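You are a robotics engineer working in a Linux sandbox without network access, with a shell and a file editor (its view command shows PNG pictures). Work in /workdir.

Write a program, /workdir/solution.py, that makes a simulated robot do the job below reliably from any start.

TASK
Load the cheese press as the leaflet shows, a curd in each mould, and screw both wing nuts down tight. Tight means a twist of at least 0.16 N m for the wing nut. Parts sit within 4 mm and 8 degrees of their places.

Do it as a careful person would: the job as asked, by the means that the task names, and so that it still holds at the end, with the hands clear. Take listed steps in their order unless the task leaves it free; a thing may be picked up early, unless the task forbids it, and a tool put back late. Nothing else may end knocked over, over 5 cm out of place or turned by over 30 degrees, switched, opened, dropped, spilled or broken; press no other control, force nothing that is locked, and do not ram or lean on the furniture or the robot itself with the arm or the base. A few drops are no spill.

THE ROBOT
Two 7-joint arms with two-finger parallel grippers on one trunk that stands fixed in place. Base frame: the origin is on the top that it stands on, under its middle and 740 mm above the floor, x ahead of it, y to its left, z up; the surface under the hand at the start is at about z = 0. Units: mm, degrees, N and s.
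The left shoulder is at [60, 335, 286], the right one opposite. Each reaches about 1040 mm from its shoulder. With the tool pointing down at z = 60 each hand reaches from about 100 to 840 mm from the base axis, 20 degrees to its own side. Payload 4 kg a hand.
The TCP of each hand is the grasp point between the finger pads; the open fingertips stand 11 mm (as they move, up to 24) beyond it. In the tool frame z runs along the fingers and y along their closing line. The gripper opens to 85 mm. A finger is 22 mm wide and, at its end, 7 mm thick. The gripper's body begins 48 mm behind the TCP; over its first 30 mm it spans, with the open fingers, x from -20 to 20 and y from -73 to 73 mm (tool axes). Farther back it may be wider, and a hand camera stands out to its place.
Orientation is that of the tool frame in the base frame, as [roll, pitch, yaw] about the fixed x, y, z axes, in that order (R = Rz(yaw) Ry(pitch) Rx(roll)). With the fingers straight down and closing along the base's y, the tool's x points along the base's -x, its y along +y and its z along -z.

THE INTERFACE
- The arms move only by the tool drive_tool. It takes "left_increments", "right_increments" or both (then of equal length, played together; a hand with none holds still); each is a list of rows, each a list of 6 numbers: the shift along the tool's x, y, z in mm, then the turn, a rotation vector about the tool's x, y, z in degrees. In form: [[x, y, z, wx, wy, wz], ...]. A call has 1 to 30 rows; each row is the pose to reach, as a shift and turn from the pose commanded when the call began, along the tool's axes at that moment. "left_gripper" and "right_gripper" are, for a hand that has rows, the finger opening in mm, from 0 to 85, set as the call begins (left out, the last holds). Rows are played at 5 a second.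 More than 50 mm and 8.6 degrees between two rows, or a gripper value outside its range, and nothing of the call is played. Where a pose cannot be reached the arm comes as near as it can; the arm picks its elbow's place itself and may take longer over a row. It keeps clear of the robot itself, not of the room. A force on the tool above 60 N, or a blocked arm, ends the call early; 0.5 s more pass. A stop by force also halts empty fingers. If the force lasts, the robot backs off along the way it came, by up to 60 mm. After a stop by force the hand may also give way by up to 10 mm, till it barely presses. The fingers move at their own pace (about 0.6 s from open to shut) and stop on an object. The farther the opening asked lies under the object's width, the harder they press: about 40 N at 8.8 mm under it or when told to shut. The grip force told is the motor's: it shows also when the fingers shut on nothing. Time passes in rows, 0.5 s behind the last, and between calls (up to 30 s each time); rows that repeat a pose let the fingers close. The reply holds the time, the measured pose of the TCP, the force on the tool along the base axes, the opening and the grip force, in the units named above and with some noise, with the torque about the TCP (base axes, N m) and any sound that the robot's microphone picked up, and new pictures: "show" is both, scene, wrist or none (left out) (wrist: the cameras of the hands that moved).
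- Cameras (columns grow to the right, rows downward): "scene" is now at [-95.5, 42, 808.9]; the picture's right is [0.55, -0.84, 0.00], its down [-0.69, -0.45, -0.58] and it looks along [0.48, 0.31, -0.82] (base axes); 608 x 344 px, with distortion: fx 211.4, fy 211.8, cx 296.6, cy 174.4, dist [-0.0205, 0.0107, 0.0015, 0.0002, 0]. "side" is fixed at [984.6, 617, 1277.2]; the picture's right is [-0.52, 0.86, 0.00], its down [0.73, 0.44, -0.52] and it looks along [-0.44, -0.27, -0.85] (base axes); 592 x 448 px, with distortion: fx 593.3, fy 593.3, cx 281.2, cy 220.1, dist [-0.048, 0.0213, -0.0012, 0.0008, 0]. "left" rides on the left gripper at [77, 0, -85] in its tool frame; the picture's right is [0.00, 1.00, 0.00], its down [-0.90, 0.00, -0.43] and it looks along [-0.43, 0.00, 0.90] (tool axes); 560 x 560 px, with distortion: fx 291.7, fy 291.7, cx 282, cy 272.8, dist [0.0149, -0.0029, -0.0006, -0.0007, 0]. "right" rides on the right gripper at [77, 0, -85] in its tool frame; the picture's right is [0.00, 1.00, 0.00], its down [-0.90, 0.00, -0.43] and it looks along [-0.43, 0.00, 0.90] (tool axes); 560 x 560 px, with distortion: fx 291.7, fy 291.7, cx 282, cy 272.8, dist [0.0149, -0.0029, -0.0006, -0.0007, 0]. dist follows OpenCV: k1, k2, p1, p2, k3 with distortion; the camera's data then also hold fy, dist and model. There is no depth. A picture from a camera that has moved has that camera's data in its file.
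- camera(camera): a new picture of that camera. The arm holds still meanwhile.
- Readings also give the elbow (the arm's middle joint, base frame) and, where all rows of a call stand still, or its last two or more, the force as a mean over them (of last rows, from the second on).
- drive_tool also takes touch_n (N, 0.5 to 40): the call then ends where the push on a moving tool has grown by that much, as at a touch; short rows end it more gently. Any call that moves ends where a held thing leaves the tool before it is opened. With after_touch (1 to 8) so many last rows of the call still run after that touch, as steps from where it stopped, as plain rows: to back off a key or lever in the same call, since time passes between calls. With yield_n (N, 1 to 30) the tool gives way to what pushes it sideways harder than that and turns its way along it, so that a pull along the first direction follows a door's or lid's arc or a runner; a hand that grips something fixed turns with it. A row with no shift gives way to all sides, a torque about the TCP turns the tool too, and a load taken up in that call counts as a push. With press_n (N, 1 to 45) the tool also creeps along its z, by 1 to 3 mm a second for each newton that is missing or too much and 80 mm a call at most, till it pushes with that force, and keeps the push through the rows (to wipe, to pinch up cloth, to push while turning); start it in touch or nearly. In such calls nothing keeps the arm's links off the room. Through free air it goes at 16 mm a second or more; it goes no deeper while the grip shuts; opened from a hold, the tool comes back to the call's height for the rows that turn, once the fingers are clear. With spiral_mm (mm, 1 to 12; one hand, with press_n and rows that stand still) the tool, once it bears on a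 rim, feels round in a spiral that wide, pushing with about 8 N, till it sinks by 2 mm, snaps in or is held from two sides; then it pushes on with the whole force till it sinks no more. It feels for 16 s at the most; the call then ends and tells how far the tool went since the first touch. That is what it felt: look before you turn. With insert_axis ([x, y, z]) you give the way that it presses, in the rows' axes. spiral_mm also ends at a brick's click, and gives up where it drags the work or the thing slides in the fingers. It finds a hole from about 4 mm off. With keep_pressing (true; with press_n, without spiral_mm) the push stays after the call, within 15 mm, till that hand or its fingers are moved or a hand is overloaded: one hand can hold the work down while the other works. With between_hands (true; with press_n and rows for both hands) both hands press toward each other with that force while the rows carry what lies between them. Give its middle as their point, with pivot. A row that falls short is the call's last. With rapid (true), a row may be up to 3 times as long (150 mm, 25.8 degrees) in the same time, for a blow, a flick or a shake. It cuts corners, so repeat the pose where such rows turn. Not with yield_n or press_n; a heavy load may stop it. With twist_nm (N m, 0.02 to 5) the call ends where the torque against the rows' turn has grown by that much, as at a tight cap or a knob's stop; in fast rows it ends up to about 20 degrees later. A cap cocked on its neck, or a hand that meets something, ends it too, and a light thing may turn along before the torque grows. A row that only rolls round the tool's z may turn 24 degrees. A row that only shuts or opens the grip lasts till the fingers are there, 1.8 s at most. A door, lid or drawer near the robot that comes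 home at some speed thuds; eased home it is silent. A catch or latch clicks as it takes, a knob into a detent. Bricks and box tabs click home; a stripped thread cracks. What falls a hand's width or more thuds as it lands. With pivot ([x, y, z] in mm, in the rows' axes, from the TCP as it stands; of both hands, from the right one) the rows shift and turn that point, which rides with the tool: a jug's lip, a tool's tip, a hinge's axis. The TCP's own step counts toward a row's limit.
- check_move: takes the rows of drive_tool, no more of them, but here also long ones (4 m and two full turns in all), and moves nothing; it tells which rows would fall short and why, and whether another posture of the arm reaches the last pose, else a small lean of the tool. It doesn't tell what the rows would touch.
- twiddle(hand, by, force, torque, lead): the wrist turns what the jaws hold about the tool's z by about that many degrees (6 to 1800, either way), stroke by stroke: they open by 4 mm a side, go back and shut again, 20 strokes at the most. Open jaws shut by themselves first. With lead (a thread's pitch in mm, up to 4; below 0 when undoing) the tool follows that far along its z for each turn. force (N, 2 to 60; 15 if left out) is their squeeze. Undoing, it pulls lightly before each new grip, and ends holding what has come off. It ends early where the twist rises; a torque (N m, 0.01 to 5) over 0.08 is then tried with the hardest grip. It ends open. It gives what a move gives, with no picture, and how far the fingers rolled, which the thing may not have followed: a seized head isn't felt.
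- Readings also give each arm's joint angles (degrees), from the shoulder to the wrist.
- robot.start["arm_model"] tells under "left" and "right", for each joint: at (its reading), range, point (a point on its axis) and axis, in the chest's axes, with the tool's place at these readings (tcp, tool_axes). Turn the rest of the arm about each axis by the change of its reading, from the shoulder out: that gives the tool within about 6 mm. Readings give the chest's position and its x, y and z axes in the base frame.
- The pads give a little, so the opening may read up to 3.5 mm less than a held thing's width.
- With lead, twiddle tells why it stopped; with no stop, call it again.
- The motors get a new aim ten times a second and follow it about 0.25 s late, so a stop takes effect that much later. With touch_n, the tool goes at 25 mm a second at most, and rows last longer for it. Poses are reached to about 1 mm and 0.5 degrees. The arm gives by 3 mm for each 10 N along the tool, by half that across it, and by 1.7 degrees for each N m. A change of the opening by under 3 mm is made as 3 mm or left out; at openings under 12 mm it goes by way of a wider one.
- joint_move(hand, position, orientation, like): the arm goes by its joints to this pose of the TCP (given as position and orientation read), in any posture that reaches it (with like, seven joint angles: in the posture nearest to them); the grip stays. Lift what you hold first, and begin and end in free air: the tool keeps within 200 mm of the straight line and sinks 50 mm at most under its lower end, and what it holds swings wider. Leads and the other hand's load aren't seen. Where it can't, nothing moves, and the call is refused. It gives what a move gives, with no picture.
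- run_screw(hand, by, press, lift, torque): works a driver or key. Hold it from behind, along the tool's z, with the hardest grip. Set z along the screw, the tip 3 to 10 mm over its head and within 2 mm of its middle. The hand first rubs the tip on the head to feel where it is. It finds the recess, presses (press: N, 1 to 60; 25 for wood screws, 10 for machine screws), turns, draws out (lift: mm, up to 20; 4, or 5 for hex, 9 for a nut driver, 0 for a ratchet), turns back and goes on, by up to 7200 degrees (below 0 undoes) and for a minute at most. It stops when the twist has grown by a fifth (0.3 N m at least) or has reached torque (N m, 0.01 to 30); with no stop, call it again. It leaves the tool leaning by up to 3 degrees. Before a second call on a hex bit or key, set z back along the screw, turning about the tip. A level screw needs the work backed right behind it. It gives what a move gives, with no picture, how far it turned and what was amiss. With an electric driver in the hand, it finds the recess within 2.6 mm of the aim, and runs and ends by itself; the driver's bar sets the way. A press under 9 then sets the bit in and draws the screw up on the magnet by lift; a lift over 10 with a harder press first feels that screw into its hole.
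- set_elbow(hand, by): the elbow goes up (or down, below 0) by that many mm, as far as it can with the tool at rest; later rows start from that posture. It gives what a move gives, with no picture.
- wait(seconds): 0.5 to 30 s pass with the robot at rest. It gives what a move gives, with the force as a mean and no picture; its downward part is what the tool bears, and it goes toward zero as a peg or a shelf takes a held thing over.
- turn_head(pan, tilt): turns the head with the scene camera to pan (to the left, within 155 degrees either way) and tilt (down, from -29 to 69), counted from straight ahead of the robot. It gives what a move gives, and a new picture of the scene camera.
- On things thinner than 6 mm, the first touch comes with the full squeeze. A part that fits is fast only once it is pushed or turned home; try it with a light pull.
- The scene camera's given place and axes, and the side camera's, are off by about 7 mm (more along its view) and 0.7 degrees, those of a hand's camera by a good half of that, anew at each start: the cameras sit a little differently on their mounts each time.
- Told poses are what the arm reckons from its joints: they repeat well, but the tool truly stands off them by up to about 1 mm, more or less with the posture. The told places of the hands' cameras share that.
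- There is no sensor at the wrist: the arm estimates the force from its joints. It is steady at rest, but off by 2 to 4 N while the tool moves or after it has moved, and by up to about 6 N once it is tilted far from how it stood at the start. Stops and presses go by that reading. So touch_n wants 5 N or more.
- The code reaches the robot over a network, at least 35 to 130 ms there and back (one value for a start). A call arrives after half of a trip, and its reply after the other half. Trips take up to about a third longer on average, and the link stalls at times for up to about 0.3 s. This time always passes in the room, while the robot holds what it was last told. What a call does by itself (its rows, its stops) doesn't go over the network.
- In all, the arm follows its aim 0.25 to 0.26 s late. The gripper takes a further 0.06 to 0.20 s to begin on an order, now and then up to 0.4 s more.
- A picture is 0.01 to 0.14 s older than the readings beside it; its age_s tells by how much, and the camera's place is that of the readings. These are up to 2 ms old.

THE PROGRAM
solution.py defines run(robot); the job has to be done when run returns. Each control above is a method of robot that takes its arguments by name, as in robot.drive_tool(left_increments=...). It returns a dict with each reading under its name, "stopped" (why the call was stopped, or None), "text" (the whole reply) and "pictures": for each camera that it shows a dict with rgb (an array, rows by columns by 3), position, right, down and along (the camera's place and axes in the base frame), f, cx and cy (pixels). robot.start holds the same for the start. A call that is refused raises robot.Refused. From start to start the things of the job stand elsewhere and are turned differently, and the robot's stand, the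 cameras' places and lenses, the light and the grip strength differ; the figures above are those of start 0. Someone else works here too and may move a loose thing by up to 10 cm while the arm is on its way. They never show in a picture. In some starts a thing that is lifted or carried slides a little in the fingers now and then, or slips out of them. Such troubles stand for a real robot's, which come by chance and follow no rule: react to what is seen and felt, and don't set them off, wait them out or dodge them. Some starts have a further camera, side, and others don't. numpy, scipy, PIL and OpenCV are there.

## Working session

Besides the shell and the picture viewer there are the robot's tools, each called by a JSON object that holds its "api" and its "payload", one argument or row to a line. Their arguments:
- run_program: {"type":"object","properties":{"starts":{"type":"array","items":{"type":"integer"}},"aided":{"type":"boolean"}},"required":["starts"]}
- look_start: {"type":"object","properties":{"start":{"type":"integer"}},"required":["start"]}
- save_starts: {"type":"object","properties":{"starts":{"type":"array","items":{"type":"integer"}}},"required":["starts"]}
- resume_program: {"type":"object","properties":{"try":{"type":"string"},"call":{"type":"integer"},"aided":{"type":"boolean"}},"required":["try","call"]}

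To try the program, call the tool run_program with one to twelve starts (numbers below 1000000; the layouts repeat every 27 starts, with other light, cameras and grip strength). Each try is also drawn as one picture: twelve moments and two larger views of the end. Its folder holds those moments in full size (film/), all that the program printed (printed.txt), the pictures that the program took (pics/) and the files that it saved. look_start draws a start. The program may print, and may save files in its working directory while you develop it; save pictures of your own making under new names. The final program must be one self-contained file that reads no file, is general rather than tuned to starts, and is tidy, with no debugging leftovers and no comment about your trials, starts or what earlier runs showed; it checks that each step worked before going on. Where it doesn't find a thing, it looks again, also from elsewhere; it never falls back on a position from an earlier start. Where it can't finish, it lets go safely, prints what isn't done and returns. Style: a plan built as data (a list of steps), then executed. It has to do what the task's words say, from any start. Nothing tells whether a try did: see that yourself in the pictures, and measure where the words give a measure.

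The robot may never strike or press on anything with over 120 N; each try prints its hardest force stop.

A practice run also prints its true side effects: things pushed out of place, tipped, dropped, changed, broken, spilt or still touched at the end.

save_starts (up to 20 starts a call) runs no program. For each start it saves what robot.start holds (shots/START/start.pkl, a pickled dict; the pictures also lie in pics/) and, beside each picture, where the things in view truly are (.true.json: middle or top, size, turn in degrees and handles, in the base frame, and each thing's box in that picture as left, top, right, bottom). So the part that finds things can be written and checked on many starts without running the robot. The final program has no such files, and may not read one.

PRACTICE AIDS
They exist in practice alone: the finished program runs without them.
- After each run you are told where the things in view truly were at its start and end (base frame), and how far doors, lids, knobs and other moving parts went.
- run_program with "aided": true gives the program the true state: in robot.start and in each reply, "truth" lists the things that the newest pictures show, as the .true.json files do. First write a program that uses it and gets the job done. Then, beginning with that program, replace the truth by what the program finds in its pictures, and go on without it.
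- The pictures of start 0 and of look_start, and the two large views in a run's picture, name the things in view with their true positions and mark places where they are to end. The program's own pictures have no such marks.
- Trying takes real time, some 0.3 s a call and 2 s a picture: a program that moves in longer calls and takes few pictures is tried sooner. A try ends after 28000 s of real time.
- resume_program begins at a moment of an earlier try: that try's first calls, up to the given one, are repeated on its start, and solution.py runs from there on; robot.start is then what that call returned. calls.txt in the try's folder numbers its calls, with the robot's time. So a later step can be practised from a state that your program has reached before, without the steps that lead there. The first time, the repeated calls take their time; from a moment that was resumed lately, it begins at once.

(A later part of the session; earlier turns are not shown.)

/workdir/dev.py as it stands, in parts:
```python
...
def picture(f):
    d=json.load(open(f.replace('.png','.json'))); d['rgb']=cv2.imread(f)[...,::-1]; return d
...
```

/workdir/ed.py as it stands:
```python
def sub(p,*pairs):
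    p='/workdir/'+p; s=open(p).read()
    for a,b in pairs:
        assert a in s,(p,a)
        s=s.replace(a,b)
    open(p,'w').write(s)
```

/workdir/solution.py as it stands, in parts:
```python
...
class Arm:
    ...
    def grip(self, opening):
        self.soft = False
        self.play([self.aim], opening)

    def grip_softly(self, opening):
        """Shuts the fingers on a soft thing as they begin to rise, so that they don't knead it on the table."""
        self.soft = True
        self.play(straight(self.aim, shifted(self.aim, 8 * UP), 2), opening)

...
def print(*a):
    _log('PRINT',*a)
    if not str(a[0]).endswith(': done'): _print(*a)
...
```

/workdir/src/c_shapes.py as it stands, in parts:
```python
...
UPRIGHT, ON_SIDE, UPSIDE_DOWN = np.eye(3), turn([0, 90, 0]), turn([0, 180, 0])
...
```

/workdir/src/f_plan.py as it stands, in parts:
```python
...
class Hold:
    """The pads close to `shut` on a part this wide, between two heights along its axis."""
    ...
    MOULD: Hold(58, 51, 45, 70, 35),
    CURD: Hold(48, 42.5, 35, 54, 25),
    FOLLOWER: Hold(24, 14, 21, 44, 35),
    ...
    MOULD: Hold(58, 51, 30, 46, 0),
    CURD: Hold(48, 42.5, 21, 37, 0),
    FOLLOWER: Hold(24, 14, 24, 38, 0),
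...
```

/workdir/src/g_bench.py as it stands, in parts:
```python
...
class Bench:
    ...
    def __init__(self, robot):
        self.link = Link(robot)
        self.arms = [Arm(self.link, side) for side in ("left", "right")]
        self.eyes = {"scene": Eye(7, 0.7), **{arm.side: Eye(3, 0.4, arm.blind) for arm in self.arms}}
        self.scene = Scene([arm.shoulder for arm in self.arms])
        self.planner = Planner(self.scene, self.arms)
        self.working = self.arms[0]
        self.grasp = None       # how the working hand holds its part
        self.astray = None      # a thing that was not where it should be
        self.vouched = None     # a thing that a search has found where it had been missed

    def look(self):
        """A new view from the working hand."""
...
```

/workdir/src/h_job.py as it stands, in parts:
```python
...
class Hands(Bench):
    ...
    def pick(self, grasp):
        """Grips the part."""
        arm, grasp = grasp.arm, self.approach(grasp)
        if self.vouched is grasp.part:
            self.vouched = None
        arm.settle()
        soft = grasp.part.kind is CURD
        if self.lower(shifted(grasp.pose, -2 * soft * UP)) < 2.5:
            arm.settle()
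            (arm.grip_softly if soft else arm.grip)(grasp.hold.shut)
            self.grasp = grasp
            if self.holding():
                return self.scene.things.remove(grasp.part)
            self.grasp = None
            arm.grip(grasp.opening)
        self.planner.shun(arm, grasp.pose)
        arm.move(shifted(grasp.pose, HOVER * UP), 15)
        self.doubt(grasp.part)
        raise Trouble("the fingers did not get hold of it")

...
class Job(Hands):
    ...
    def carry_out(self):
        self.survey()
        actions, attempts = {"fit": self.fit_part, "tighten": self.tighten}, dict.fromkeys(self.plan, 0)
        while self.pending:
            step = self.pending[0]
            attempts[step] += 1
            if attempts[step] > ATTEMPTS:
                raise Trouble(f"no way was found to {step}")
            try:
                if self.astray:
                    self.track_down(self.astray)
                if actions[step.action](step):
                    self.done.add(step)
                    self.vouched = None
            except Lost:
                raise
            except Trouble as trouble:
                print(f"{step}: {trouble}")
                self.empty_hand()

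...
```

```bash
cd /workdir && python3 - <<'E'
from ed import sub
sub('src/f_plan.py',("CURD: Hold(48, 42.5, 35, 54, 25)","CURD: Hold(48, 43.4, 35, 54, 25)"),("CURD: Hold(48, 42.5, 21, 37, 0)","CURD: Hold(48, 43.4, 21, 37, 0)"))
sub('src/g_bench.py',("""        self.vouched = None     # a thing that a search has found where it had been missed
""","""        self.vouched = None     # a thing that a search has found where it had been missed
        self.dent = 0.0         # how much thinner earlier grips may have left the curd of this step
"""))
sub('src/h_job.py',("""            (arm.grip_softly if soft else arm.grip)(grasp.hold.shut)
""","""            if soft:
                arm.grip_softly(grasp.hold.shut - self.dent)
                self.dent = min(self.dent + 0.4, 1.6)
            else:
                arm.grip(grasp.hold.shut)
"""),("""                    self.done.add(step)
                    self.vouched = None
""","""                    self.done.add(step)
                    self.vouched, self.dent = None, 0.0
"""))
E
cat build.sh; cat hook.py | head -70; ./build.sh hook.py; python3 -c "import ast;ast.parse(open('solution.py').read())"
```

```text
#!/bin/sh
# build.sh [extra files]: concatenates the sources into solution.py
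cd /workdir && cat src/*.py "$@" > solution.py

import pickle, sys, time, traceback
np.set_printoptions(suppress=True, precision=1, linewidth=220)
_N={'cheese follower':FOLLOWER,'cheese mould':MOULD,'cheese press base':BASE,'coil spring':SPRING,'fresh curd':CURD,'leaflet':LEAFLET,'pressing bar':BAR,'thick washer':WASHER,'whey tray':TRAY,'wing nut':NUT,'slate board':SLATE,'peg board':PEG_BOARD}
class _D: trail=[]; calls=0; pics=0; truth=[]; states=[]; job=None; f=None; t=0
def _log(*a):
    if _D.f is None: _D.f=open('log.txt','w')
    _D.f.write(f'[{_D.calls} p{_D.pics} {_D.t:.0f}s] '+' '.join(f'{x:.2f}' if isinstance(x,float) else str(x) for x in a)+'\n'); _D.f.flush()
_print=print
def print(*a):
    _log('PRINT',*a)
    if not str(a[0]).endswith(': done'): _print(*a)
_call=Link.call
def _c(self,name,**k):
    r=_call(self,name,**k); _D.calls+=1; _D.t=r.get('time',_D.t)
    if r.get('pictures'): _D.pics+=1; _D.truth=r.get('truth',[])
    if r.get('stopped'): _log('  stop',r['stopped'][:70],'z',[r[s+'_position'][2] for s in('left','right')])
    if name=='check_move' and 'fall short' in r['text']: _log('  check',r['text'][:300])
    _D.trail.append({'name':name,'args':{a:b for a,b in k.items() if 'incre' not in a},**{a:b for a,b in r.items() if a not in('pictures','truth','text')},**({'text':r['text']} if name=='set_elbow' else {})})
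    for key in r:
        if 'sound' in key or 'heard' in key: _log('  sound',r[key])
    return r
Link.call=_c
def _err(th):
    c=[t for t in _D.truth if _N[t['name']] is th.kind]
    if not c: return ''
    t=min(c,key=lambda t:np.linalg.norm(th.middle-t['centre']))
    m=th.middle if th.kind is not BASE else np.r_[th.middle[:2],t['centre'][2]]
    return f"err {m-t['centre']} ttilt {t['tilt']}"+(f" dyaw {(bearing(th.pose[:3,0])-t['yaw']+45)%90-45:.1f}" if th.kind.period else '')
_look=Bench.look
def _l(self):
    v=_look(self); sc=self.scene; names={id(t):n for n,t in sc.placed.items()}; fr=sys._getframe(1); st=[]
    while fr: st.append(fr.f_code.co_name); fr=fr.f_back
    _D.states.append(dict(call=_D.calls,pic=_D.pics,by=[s for s in st if s[0] not in'_<'][:3],side=self.working.side,tool=v.tool,mount=v.eye.mount.copy(),tints=None,
        things=[(t.kind.name,t.pose.copy(),names.get(id(t))) for t in sc.things],held=self.grasp and (self.grasp.part.kind.name,self.grasp.held.copy()),truth=_D.truth,step=getattr(_D,'step',None)))
    pickle.dump(_D.states,open('states.pkl','wb')) if _D.pics%25==0 else 0
    return v
Bench.look=_l
def _wrap(cls,name,before=None,after=None):
    f=getattr(cls,name)
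    def _g(self,*a,**k):
        b=before(self,*a,**k) if before else None
        r=f(self,*a,**k)
        if after: after(self,r,b,*a,**k)
        return r
    setattr(cls,name,_g)
def _adv(s,step): _D.step=step.name; _log('=====',step)
_wrap(Job,'fit_part',_adv); _wrap(Job,'tighten',_adv,lambda s,r,b,step:_log(' tight',r,s.scene.placed[step.name].pose[:3,3]))
_wrap(Bench,'survey',None,lambda s,r,b:_log('survey',len(s.scene.things),[k.name for k in s.scene.missing()],[e.mount[:3,3] for e in s.eyes.values()]))
_wrap(Planner,'choose',None,lambda s,r,b,*a:r and _log('plan',r.grasp.arm.side,r.grasp.part.middle,'tilt',round(r.grasp.part.tilt),'hl',np.array(heading_and_lean(r.grasp.pose)),'final' if r.final else r.goal[:3,3],'hl',np.array(heading_and_lean(r.goal)),float(r.cost)))
_wrap(Scene,'refine',lambda s,t,*a:t.middle,lambda s,r,b,t,v,*a:_D.states and _D.states[-1]['by'][0]=='approach' and len(a)>0 and _log(' refine',t.kind.name,float(t.score),t.middle-b,'tilt',float(t.tilt),_err(t)))
_wrap(Hands,'pick',None,lambda s,r,b,*a:_log(' picked w',s.working.width,'F',s.working.reading('grasp_force'),'strain',float(s.working.strain())))
_fit=fit
def fit(things,*a,**k):
    _fit(things,*a,**k); _D.scores=[*getattr(_D,'scores',[])[-14:],[t.score for t in things]]
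_sih=seen_in_hand
def seen_in_hand(load,view,m):
    p=_sih(load,view,m); sc=[x[0] for x in _D.scores[-len(m)-1:]]
    _log(' hold',float(sc[0]),*[float(max([0]+[c for c,h in zip(sc[1:],m) if h[i]])) for i in (1,0,2)],'d',carry(p,load.kind.middle)-load.middle,'rot',Rotation.from_matrix(p[:3,:3]@load.pose[:3,:3].T).as_rotvec(degrees=True),_err(Thing(load.kind,view.tool@p))); return p
_wrap(Scene,'fit_press',lambda s,v,u:u.middle,lambda s,r,b,v,u:_log(' press',r,*[f'{max(x):.2f}/{sum(x):.2f}' for x in _D.scores[-2-(r and u.kind is not BASE):]],u.kind.name,'d',(u.middle-b)[:2],_err(u)))
_wrap(Hands,'lower',None,lambda s,r,b,*a,**k:(abs(r)>.01 or k) and _log(' lower',k,float(r),'F',s.working.reading('ft_force')))
_wrap(Hands,'offer',None,lambda s,r,b,*a,**k:r or _log(' OFFER failed'))
_wrap(Job,'seated',None,lambda s,r,b,step,p,v:_log(' seated',len(v),float(r.score),r.pose[:3,3]-s.planner.seat(step)[:3,3],_err(r)))
_rock=rock
def rock(t,*a):
    r=_rock(t,*a)
    if sys._getframe(1).f_code.co_name=='in_place': _log(' askew',float(r.score),r.middle-t.middle,float(r.tilt))
    return r
_wrap(Hands,'start_thread',None,lambda s,r,b,*a:_log(' thread',r,s.working.pose[:3,3],s.working.reading('ft_force')))
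_wrap(Arm,'roll',None,lambda s,r,b,by,*a,**k:(by>0 or by==-10) and _log(' roll',float(by),'Tz',s.reading('wrist_torque')[2],'w',s.width,'q7',s.reading('joint angles')[6],s.reading('ft_force')))
```

```bash
cd /workdir && ./build.sh && wc solution.py && (python3 -m pyflakes solution.py || true) ; awk 'length>130{print FILENAME": "FNR": "length}' solution.py | head; python3 - <<'E'
import ast,re,collections
s=open('solution.py').read(); t=ast.parse(s)
names=collections.Counter(re.findall(r'[A-Za-z_]\w*',s))
for n in ast.walk(t):
    if isinstance(n,(ast.FunctionDef,ast.ClassDef)) and names[n.name]<2 and not n.name.startswith('__'): print('unused def',n.name)
    if isinstance(n,ast.Name) and isinstance(n.ctx,ast.Store) and names[n.id]<2: print('unused var',n.id,n.lineno)
    if isinstance(n,ast.alias) and names[(n.asname or n.name).split('.')[0]]<2: print('unused import',n.name)
    if isinstance(n,ast.Attribute) and isinstance(n.ctx,ast.Store) and names[n.attr]<2: print('unused attr',n.attr)
    if isinstance(n,ast.FunctionDef):
        used={x.id for x in ast.walk(n) if isinstance(x,ast.Name) and isinstance(x.ctx,ast.Load)}
        for a in n.args.args:
            if a.arg not in used and a.arg!='self': print('unused arg',n.name,a.arg)
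        for x in ast.walk(n):
            if isinstance(x,ast.Name) and isinstance(x.ctx,ast.Store) and x.id not in used and x.id!='_': print('unused local',n.name,x.id)
E
grep -n -i -E "truth|open\(|pickle|debug|trial|start [0-9]|TODO" solution.py; cat src/a_head.py
```

```text
  2399  14830 124163 solution.py
solution.py: 562: 132
solution.py: 637: 132
unused def run
unused arg by_tipping step
1764:    def into_the_open(self, step, part):
"""Load the cheese press and screw both wing nuts down.

The job is a list of steps (PLAN). For each step a part is found with the hand cameras, picked,
stood up or passed on by way of the table where that is needed, fitted, and then checked.
Units are mm, degrees, N and s; places are in the robot's base frame.
"""
from contextlib import contextmanager, suppress
from copy import copy
from dataclasses import dataclass, replace
from functools import cached_property
from itertools import product

import cv2
import numpy as np
from scipy.optimize import linprog
from scipy.spatial.transform import Rotation

UP = np.array([0.0, 0.0, 1.0])


class Trouble(Exception):
    """A move or a step did not go as planned."""


class Dropped(Trouble):
    """The part is no longer between the fingers."""


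class Blocked(Trouble):
    """An arm cannot follow its way."""


class Lost(Trouble):
    """A thing is nowhere to be seen on the table."""


# ---------------------------------------------------------------- geometry

def wrap(angle):
    return (angle + 180.0) % 360.0 - 180.0


def unit(v):
    return v / np.maximum(np.linalg.norm(v, axis=-1, keepdims=True), 1e-9)


def level(angle):
    """The horizontal unit vector with this bearing."""
    a = np.radians(angle)
    return np.stack([np.cos(a), np.sin(a), np.zeros_like(a)], -1)


def bearing(v):
    return np.degrees(np.arctan2(v[..., 1], v[..., 0]))


def turn(vector):
    """The rotation matrix of a rotation vector in degrees."""
    return Rotation.from_rotvec(np.array(vector, float), degrees=True).as_matrix()


def swing(a, b):
    """The rotation vector in degrees that takes one unit vector to another."""
    normal = np.cross(a, b)
    return unit(normal) * np.degrees(np.arctan2(np.linalg.norm(normal), a @ b))


def angle_between(a, b):
    return float(np.degrees(Rotation.from_matrix(a.T @ b).magnitude()))


def pose_of(position=(0, 0, 0), rotation=np.eye(3)):
    pose = np.eye(4)
    pose[:3, :3], pose[:3, 3] = rotation, position
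    return pose


def inverse(pose):
    return pose_of(-pose[:3, :3].T @ pose[:3, 3], pose[:3, :3].T)


def carry(pose, points):
    return np.asarray(points, float) @ pose[:3, :3].T + pose[:3, 3]


def shifted(pose, by):
    """The pose or poses, shifted by one vector or by many."""
    by = np.asarray(by, float)
    moved = np.broadcast_to(pose, np.broadcast_shapes(pose.shape[:-2], by.shape[:-1]) + (4, 4)).copy()
    moved[..., :3, 3] += by
    return moved


def nudged(pose, about, step):
    """The pose, shifted by step[:3] and turned by step[3:] about a point."""
    rotation = turn(step[3:])
    return pose_of(about + step[:3] + rotation @ (pose[:3, 3] - about), rotation @ pose[:3, :3])


def tool_axes(heading, lean):
    """Tool axes with a level closing line. The camera stands out toward the heading, and the
    fingers point that way by the lean."""
    heading, lean = np.broadcast_arrays(np.asarray(heading, float), np.radians(lean))
    ahead, c, s = level(heading), np.cos(lean)[..., None], np.sin(lean)[..., None]
    return np.stack([ahead * c + UP * s, level(heading - 90), ahead * s - UP * c], -1)


def tool_pose(position, heading, lean=0.0):
    return pose_of(position, tool_axes(heading, lean))


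def heading_and_lean(pose):
    return float(wrap(bearing(pose[:3, 1]) + 90)), float(np.degrees(np.arctan2(pose[2, 0], -pose[2, 2])))


def fingertip(opening):
    """How far the fingertips stand beyond the TCP at this opening."""
    return 11 + 0.93 * (np.sqrt(57.15 ** 2 - (opening / 2 - 4.9) ** 2) - 43)


def straight(start, end, step=45.0, turn_step=8.0):
    """Poses on the straight way from start (left out) to end."""
    shift = end[:3, 3] - start[:3, 3]
    spin = Rotation.from_matrix(end[:3, :3] @ start[:3, :3].T).as_rotvec(degrees=True)
    count = int(max(1, np.ceil(np.linalg.norm(shift) / step), np.ceil(np.linalg.norm(spin) / turn_step)))
    return [pose_of(start[:3, 3] + shift * t, turn(spin * t) @ start[:3, :3]) for t in np.arange(1, count + 1) / count]
python3.13: No module named pyflakes
```

```bash
cd /workdir && cat src/e_scene.py
```

```text
# ---------------------------------------------------------------- what stands where

SMALL_PARTS = (FOLLOWER, CURD, MOULD, NUT, WASHER, SPRING)
LONG_PARTS = (TRAY, BAR)
BOARDS = (SLATE, PEG_BOARD)
LEAST_MERIT, CLEAR_MERIT = 0.17, 0.35
TABLE_BOUNDS = (-200, -1000), (1300, 1000)


def clash(thing, others):
    """How deep the thing would reach into the others."""
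    depth, points = -1.0, np.r_[thing.corners, [thing.middle]]
    for other in others:
        apart = np.linalg.norm(other.middle - thing.middle)
        if other.kind is thing.kind and apart < 0.8 * thing.kind.radius:
            return np.inf
        if apart < other.kind.radius + thing.kind.radius:
            depth = max(depth, -other.distance(points, 1).min(), -thing.distance(other.middle[None], 1)[0])
    return depth


def merit(thing):
    return thing.score * thing.look


def rock(thing, views, others):
    """Tries whether the thing fits the views better when it leans on something."""
    views = [view for view in views if view.shows(thing.corners).any()]
    top = np.r_[thing.middle[:2], thing.corners[:, 2].max()]
    tilts = [np.zeros(3), *(18 * level(np.arange(0, 360, 60)))]
    tries = [replace(thing, pose=nudged(thing.pose, top, np.r_[0, 0, 2, tilt])) for tilt in tilts]
    for other in tries:
        fit([other], views, others, LOOSE, (5, 3, 2, 2))
        other.score -= 0.02
    return max([thing, *tries], key=merit)


def propped(thing, others):
    """The thing as it would come to rest on the others if it were let down from above."""
    points, heights = carry(thing.pose, thing.kind.feelers), np.arange(0, 170, 2)
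    foot = np.r_[thing.middle[:2], points[:, 2].min()]
    columns = points[:, None] * [1, 1, 0] + (heights[:, None] + 1) * UP
    filled = np.any([other.distance(columns, 3.0) < 2 for other in others], axis=0)
    tops = np.where(filled[:, -1], 0, (filled * heights).max(1))
    *slope, height = linprog(UP, -((points - foot) * [1, 1, 0] + UP), -tops, bounds=(None, None)).x
    return replace(thing, pose=nudged(thing.pose, foot, np.r_[0, 0, height - foot[2], swing(UP, unit(UP - [*slope, 0]))]))


def drain_holes(mould, views):
    """How clearly the views show a ring of dark spots just over the mould's floor."""
    normals = level(np.arange(0, 360, 4)) @ mould.pose[:3, :3].T
    points = mould.pose[:3, 3] + 29 * normals + np.arange(6, 13)[:, None, None] * mould.axis
    dips = [np.zeros(100)]
    for view in views:
        brightness = sample(view.tones, view.project(points)[0])[..., 0]
        beside = np.minimum(np.roll(brightness, 2, 1), np.roll(brightness, -2, 1))
        facing = (unit(view.pose[:3, 3] - points) * normals).sum(-1) > 0.5
        dips.append((beside - brightness)[facing & view.shows(points)])
    return min(0.2, 30 * np.clip(np.concatenate(dips) - 0.02, 0, 0.2).mean())


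def coils(spring, views, others):
    """How well fine texture fills the spring's outline in the views and leaves the strips beside it bare."""
    along, across = (grid.ravel() for grid in np.meshgrid(np.linspace(-16, 16, 7), (-16, -5, 0, 5, 16)))
    sums, counts, beside = np.zeros(2), np.ones(2), (np.abs(across) > 9).astype(int)
    for view in views:
        origin = view.pose[:3, 3]
        points = spring.middle + np.c_[along, across] @ [spring.axis, unit(np.cross(spring.axis, origin - spring.middle))]
        weight = view.shows(points) * (300 / np.linalg.norm(origin - spring.middle)) ** 4
        for other in others:        # some things show such texture themselves, also from behind the spring
            weight *= ~other.hides(origin, points + (other.kind in (MOULD, SPRING, WASHER)) * (points - origin))
        sums += np.bincount(beside, weight * sample(view.tones, view.project(points)[0])[:, 3])
        counts += np.bincount(beside, weight)
    return sums / counts @ [1, -1]


def right_way_round(thing, views, others):
    """The thing, turned end for end where it is a mould that fits the views better so, or where its ends are alike."""
    other = thing.reversed()
    if thing.kind is MOULD:
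        fit([other], views, others, on_level(1, FIXED), (2, 2))
        return max(thing, other, key=lambda mould: mould.score + drain_holes(mould, views))
    return other if thing.kind.reversible and thing.tilt > 100 else thing


def spot(kind, chart, others, where, rests=None, supports=(0.0,), slack=LOOSE, reaches=(5, 3, 2, 2)):
    """Things of this kind in the chart's views, the likeliest first."""
    guesses = [guess for rest in rests or kind.rests for support in supports
               for guess in chart.guesses(kind, rest, support, kind.count + 1, where)]
    guesses = [guess for guess in sorted(guesses, key=lambda guess: -guess.look) if clash(guess, others) < 9][:10]
    for guess in guesses:
        fit([guess], [view for view in chart.views if view.shows(guess.corners).any()], others, slack, reaches)
        if kind is SPRING and guess.tilt > 10:
            guess.look = coils(guess, chart.views, others)
    found = []
    for guess in sorted(guesses, key=merit, reverse=True):
        if len(found) < kind.count and merit(guess) > LEAST_MERIT / 2 and clash(guess, found) < 4.5:
            if kind in SMALL_PARTS and kind is not SPRING and (guess.score < 0.7 or 5 < guess.tilt % 90 < 85):
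                guess = rock(guess, chart.views, others)
            if merit(guess) > LEAST_MERIT and clash(guess, [*others, *found]) < 4.5:
                found.append(right_way_round(guess, chart.views, others))
    return found


def spot_askew(kind, chart, others, where):
    """Long things of this kind that lie across others, judged by their edges alone."""
    guesses = [guess for rest in kind.rests for support in range(0, 150, 14)
               for guess in chart.guesses(kind, rest, support, 3, where)]
    guesses = [propped(guess, others) for guess in sorted(guesses, key=lambda guess: -guess.look)[:16]]
    for guess in guesses:
        fit([guess], [view for view in chart.views if view.shows(guess.corners).any()], others, LOOSE, (16, 10, 6, 4, 3, 2))
        guess.look = guess.score ** 2
    return [guess for guess in guesses if merit(guess) > LEAST_MERIT and clash(guess, others) < 4.5]


def spot_leaflet(views, others):
    """The leaflet on its stand: a slanted sheet that all views show as white, with nothing white round it."""
    chart = Chart(views, *TABLE_BOUNDS, others, cell=8)
    across, along = np.meshgrid([-228, *np.linspace(-198, 198, 9), 228], [-18, *np.linspace(12, 285, 6), 315])
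    points = carry(SHEET, np.stack([across, along, 0 * along], -1))
    signs = np.where((np.abs(across) < 210) & (np.abs(along - 148) < 148), 1, -1)
    layers = [blur(chart.layer("white", row[0, 2]), 1) for row in points]
    places = np.c_[chart.cells().reshape(-1, 2), np.zeros(layers[3].size)][np.argsort(-blur(layers[3], 12).ravel())[:3000]]
    guesses = []
    for rotation in turn(np.arange(0, 360, 5)[:, None] * UP):
        looks = sum(chart.at(layer, places[:, None] + row @ rotation.T) @ sign for layer, row, sign in zip(layers, points, signs))
        guesses.append(Thing(LEAFLET, pose_of(places[looks.argmax()], rotation), look=looks.max() / (signs > 0).sum()))
    guesses = sorted(guesses, key=lambda guess: -guess.look)[:8]
    for guess in guesses:
        fit([guess], views, others, on_level(), (20, 12, 8, 5, 3, 3))
    return max(guesses, key=merit)


class Scene:
    """All that is known to stand on the table."""

    def __init__(self, shoulders):
        self.robot = [Thing(MAST, np.eye(4))] + [Thing(COLUMN, pose_of(shoulder * [1, 1, 0])) for shoulder in shoulders]
        self.things, self.placed, self.missed = [], {}, []
        self.grid, self.margin = Chart([], *TABLE_BOUNDS, cell=4), None

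    def of(self, *kinds):
        return [thing for thing in self.things if thing.kind in kinds]

    def loose(self, *kinds):
        return [thing for thing in self.of(*kinds) if thing not in self.placed.values()]

    def besides(self, *things):
        return [thing for thing in self.robot + self.things if thing not in things]

    def missing(self):
        return [kind for kind in (BASE, LEAFLET, *LONG_PARTS, *SMALL_PARTS) if len(self.of(kind)) < kind.count]

    def on_table(self, points):
        """How far inside the table's edge the points lie."""
        return self.grid.at(self.margin, points)

    def take_stock(self, views, eyes):
        """Finds everything in a round of views, and learns on the way how the cameras sit."""
        self.things = []
        near = [view for view in views if view.on_hand]
        chart = Chart(near, *TABLE_BOUNDS, self.robot, self.grid.cell)
        table, self.margin = chart.table(), chart.inside_table()
        for kind in (BASE, BAR, FOLLOWER, *BOARDS):
            guesses = chart.guesses(kind, kind.rests[0], 0, kind.count, table & chart.vacant(self.things))
            self.things += [guess for guess in guesses if guess.look > 0.35]
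        fit(self.things, views, self.robot, on_level(), (14, 10, 6, 4, 3, 2), eyes)
        self.things = [thing for thing in self.things if thing.score > 0.35]
        leaflet, cells = spot_leaflet(views, self.robot), chart.cells()[table]
        self.things = self.of(BASE, *BOARDS) + ([leaflet] if leaflet.look > 0.1 else [])
        chart = Chart(near, cells.min(0), cells.max(0), self.robot + self.of(LEAFLET))
        table = chart.table()
        for kind in (BAR, *SMALL_PARTS[:-1], TRAY, SPRING):
            where = table & chart.vacant([thing for thing in self.things if thing.kind not in BOARDS])
            self.things += spot(kind, chart, self.besides(), where, kind.rests[:2 if kind in SMALL_PARTS else 1],
                                (0, 8) if kind in SMALL_PARTS else (0,))
        flat = [thing for thing in self.things if self.lay_flat(thing) and thing.kind not in (SPRING, NUT, LEAFLET)]
        fit(flat, views, self.besides(*flat), on_level(), (3, 2, 2), eyes)
        for thing in self.of(*SMALL_PARTS):
            self.refine(thing, near)

    def heights(self, thing):
        """The heights of the level surfaces that the thing could rest on."""
        heights = [0.0]
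        for other in self.besides(thing, *self.robot):
            for solid in other.kind.solids if other.tilt < 5 else ():
                top = carry(other.pose, solid.corners)[:, 2].max()
                if other.distance(np.array([[*thing.middle[:2], top - 1]]))[0] < 0:
                    heights.append(top)
                heights += [carry(other.pose, hole.corners)[:, 2].min() for hole in solid.holes
                            if hole.bore_distance(carry(inverse(other.pose), thing.middle)) < 0]
        return np.array(heights)

    def flattened(self, thing):
        """The thing as it would rest freely on what is under it."""
        tilt = min(thing.kind.tilts, key=lambda tilt: abs(tilt - thing.tilt))
        flat, wings = thing, thing.pose[:3, 0]
        if thing.kind is NUT and tilt > 100:
            flat = flat.turned(swing(wings, level(bearing(wings))))
        flat = flat.turned(swing(flat.axis, turn(tilt * level(bearing(flat.axis) + 90)) @ UP))
        gaps = self.heights(thing) - flat.corners[:, 2].min()
        return Thing(thing.kind, shifted(flat.pose, gaps[np.abs(gaps).argmin()] * UP))

    def lay_flat(self, thing):
        """Sets the thing exactly on what it rests on, unless it seems to lean on something."""
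        flat = self.flattened(thing)
        if flat.axis @ thing.axis < 0.9:
            return False
        outline = carry(flat.pose, flat.kind.edges[:, 0]) * [1, 1, 0] + 4 * UP
        alone = all(other.distance(outline, 5.0).min() > 3 for other in self.besides(thing))
        rise = flat.corners[:, 2] - thing.corners[:, 2]
        if alone or (np.ptp(rise) < 5.5 and abs(rise.mean()) < 3):
            thing.pose = flat.pose
        return thing.pose is flat.pose

    def refine(self, thing, views, reaches=(3, 2, 2)):
        """Fits a loose thing to the views, flat or leaning. Returns whether they show it."""
        others, lead = self.besides(thing), 0.2 if self.lay_flat(thing) else 0.04
        flat, leaning = self.flattened(thing), replace(thing)
        roll = 10 if thing.kind is NUT and abs(flat.tilt - 90) < 1 else FIXED
        shift = 30 if thing.kind in SMALL_PARTS else 1       # the ends of a long thing may be out of view
        fit([flat], views, others, (shift, shift, FIXED, roll, FIXED, 30), reaches, axes=turn(bearing(flat.axis) * UP))
        fit([leaning], views, others, (30, 30, 1, 4, 4, 30) if thing.kind in SMALL_PARTS else on_level(shift), reaches)
        lowest = leaning.corners[:, 2].min()
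        if lowest < 5 and thing.kind in SMALL_PARTS:
            leaning.pose = shifted(leaning.pose, -lowest * UP)
            fit([leaning], views, others, (30, 30, FIXED, 0.3, 0.3, 30), reaches)
        best = right_way_round(flat if flat.score + lead > leaning.score else leaning, views, others)
        thing.pose, thing.score = best.pose, best.score
        return thing.score + coils(thing, views, others) > 0.8 if thing.kind is SPRING else thing.score > 0.42

    def fit_press(self, views, support):
        """Fits the press with all that is on it to the views, and then the support alone, which has some play.
        Returns False if the views should show the press and don't."""
        groups = []
        for slack, reaches in ((0.3, (5, 3, 2, 2)), (10, (16, 10, 5, 3, 2))):
            groups.append([replace(thing) for thing in self.placed.values()])
            fit(groups[-1], views, self.besides(*self.placed.values()), on_level(slack, slack), reaches, as_one=True)
        still, pushed = ([thing.score for thing in group] for group in groups)
        if max(*still, *pushed) < 0.4:
            return max(thing.sight for thing in groups[0]) < 25
        self.relocate(self.placed["base"], groups[int(sum(pushed) > 1.15 * sum(still))][0].pose)
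        if support.kind is not BASE:
            seen = replace(support)
            fit([seen], views, self.besides(support), on_level(0.15, 0.1), (3, 2, 2))
            if seen.score > 0.45:
                support.pose = seen.pose
        return True

    def relocate(self, thing, pose):
        """Notes a new pose of a thing. What is fitted to the press goes along with its base."""
        if thing.kind is BASE:
            if pose[:3, 0] @ thing.pose[:3, 0] < 0:
                pose = pose @ pose_of(rotation=turn(180 * UP))
            for part in self.placed.values():
                if part is not thing:
                    part.pose = pose @ inverse(thing.pose) @ part.pose
        thing.pose = pose

    def catch_up(self, views, around, radius, sought):
        """Follows up the small parts round a place that have been knocked away from where they were."""
        for thing in self.loose(*SMALL_PARTS):
            if thing is not sought and np.linalg.norm((thing.middle - around)[:2]) < radius:
                before = thing.pose
                found = not self.refine(thing, views) and self.search(thing.kind, views, thing.middle, radius, thing)
                thing.pose = found.pose if found and merit(found) > CLEAR_MERIT else before

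    def search(self, kind, views, around, radius, instead=None):
        """Looks for a thing of this kind that isn't among the known ones, in any way that it may have come to rest.
        A find counts for less where such a thing has been missed before."""
        chart = Chart(views, around[:2] - radius, around[:2] + radius, self.robot + self.of(LEAFLET))
        where = self.on_table(chart.cells()) > 0
        others = self.besides(instead, *(self.placed.values() if kind is BASE else ()))
        if kind is BASE:
            return max(spot(kind, chart, others, where, None, (0,), on_level(), (14, 8, 5, 3, 2)), key=merit, default=None)
        found = spot(kind, chart, others, where, None, (0, 8), LOOSE, (8, 5, 3, 2))
        on_press = where & ~chart.vacant(self.of(BASE))
        if on_press.any():
            tops = {round(thing.corners[:, 2].max() / 6) * 6 for thing in self.placed.values() if thing.kind is not BASE}
            found += spot(kind, chart, others, on_press, None, (37, *tops), LOOSE, (8, 5, 3, 2))
        if kind in LONG_PARTS and all(thing.score < 0.8 for thing in found):
            found += spot_askew(kind, chart, others, where)
        for thing in found:
            thing.look *= 0.6 ** sum(gone.kind is kind and np.linalg.norm(gone.middle - thing.middle) < 8 for gone in self.missed)
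        return max(found, key=merit, default=None)
```

```bash
cd /workdir && sed -n '562p;637p' solution.py; grep -n "by_tipping" -B3 -A12 src/f_plan.py | sed -n 1,70p
```

```text
SPRING = Kind("spring", "coil", [tube(9, 6.7, 0, 38.7)], [(UPRIGHT, 38.7, "ridge"), (ON_SIDE, 9, "busy")], count=2, reversible=True)
        self.rgb = cv2.undistort(np.ascontiguousarray(picture["rgb"]), self.lens, np.array(picture.get("dist", np.zeros(5)), float))
547-                best = cheapest([best, onward and replace(drag, cost=drag.cost + onward.cost)])
548-        return best
549-
550:    def by_tipping(self, step, part):
551-        """The best way to tip the bar over from its narrow side, or None."""
552-        options, across = [], level(bearing(part.axis))
553-        for way in (across, -across) if part.kind is BAR and part.tilt >= 50 else ():
554-            edge = part.middle + 10 * way - 18 * UP
555-            moves = np.array([nudged(np.eye(4), edge, np.r_[3 * UP, angle * np.cross(UP, way)]) for angle in (14, 28, 42, 90)])
556-            if self.room_on_table(part, moves[-1:] @ part.pose)[0] < 5:
557-                continue
558-            for grasp in (grasp for arm in self.arms for grasp in self.rough_grasps(arm, part)):
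559-                poses = np.r_[moves[:3] @ grasp.pose, [moves[2] @ shifted(grasp.pose, HOVER * UP)]]
560-                cost = self.rate(grasp.arm, poses, grasp.release, (0, 20), ignore=[part]).max()
561-                if np.isfinite(cost):
562-                    options.append(Carry(grasp, poses[2], 3 + grasp.cost + cost, False, True))
--
580-        """What to do next with one of these parts, or None."""
581-        for _ in range(6):
582-            best = None
583:            for way in (self.direct, self.by_table, self.aside, self.by_dragging, self.by_tipping, self.into_the_open):
584-                best = cheapest([best, *(way(step, part) for part in parts)])
585-                if best and best.cost < (5 if way == self.direct else 11):
586-                    break
587-            if not best or self.passable(step, best):
588-                return best
589-        return None
590-
591-    def passable(self, step, option):
592-        """Whether the arm gets to the grasp and on from there. If not, these poses are shunned from now on."""
593-        grasp, arm = option.grasp, option.grasp.arm
594-        try:
595-            self.route(arm, arm.parking, shifted(grasp.pose, HOVER * UP), grasp.opening)
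```

```bash
cd /workdir && python3 - <<'E'
from ed import sub
sub('src/c_shapes.py',("""[(UPRIGHT, 38.7, "ridge"), (ON_SIDE, 9, "busy")], count=2, reversible=True)""","""[(UPRIGHT, 38.7, "ridge"), (ON_SIDE, 9, "busy")],
              count=2, reversible=True)"""))
sub('src/d_vision.py',("""        self.rgb = cv2.undistort(np.ascontiguousarray(picture["rgb"]), self.lens, np.array(picture.get("dist", np.zeros(5)), float))
""","""        distortion = np.array(picture.get("dist", np.zeros(5)), float)
        self.rgb = cv2.undistort(np.ascontiguousarray(picture["rgb"]), self.lens, distortion)
"""))
E
./build.sh && python3 -c "import solution" && rm -rf src_048 && cp -r src src_048 && cp solution.py final_048.py; free -m; df -h /workdir | tail -1
```

```text
               total        used        free      shared  buff/cache   available
Mem:            3984         428        3307          13         512        3556
Swap:              0           0           0
/dev/vda        252G  8.1G   74G  10% /
```

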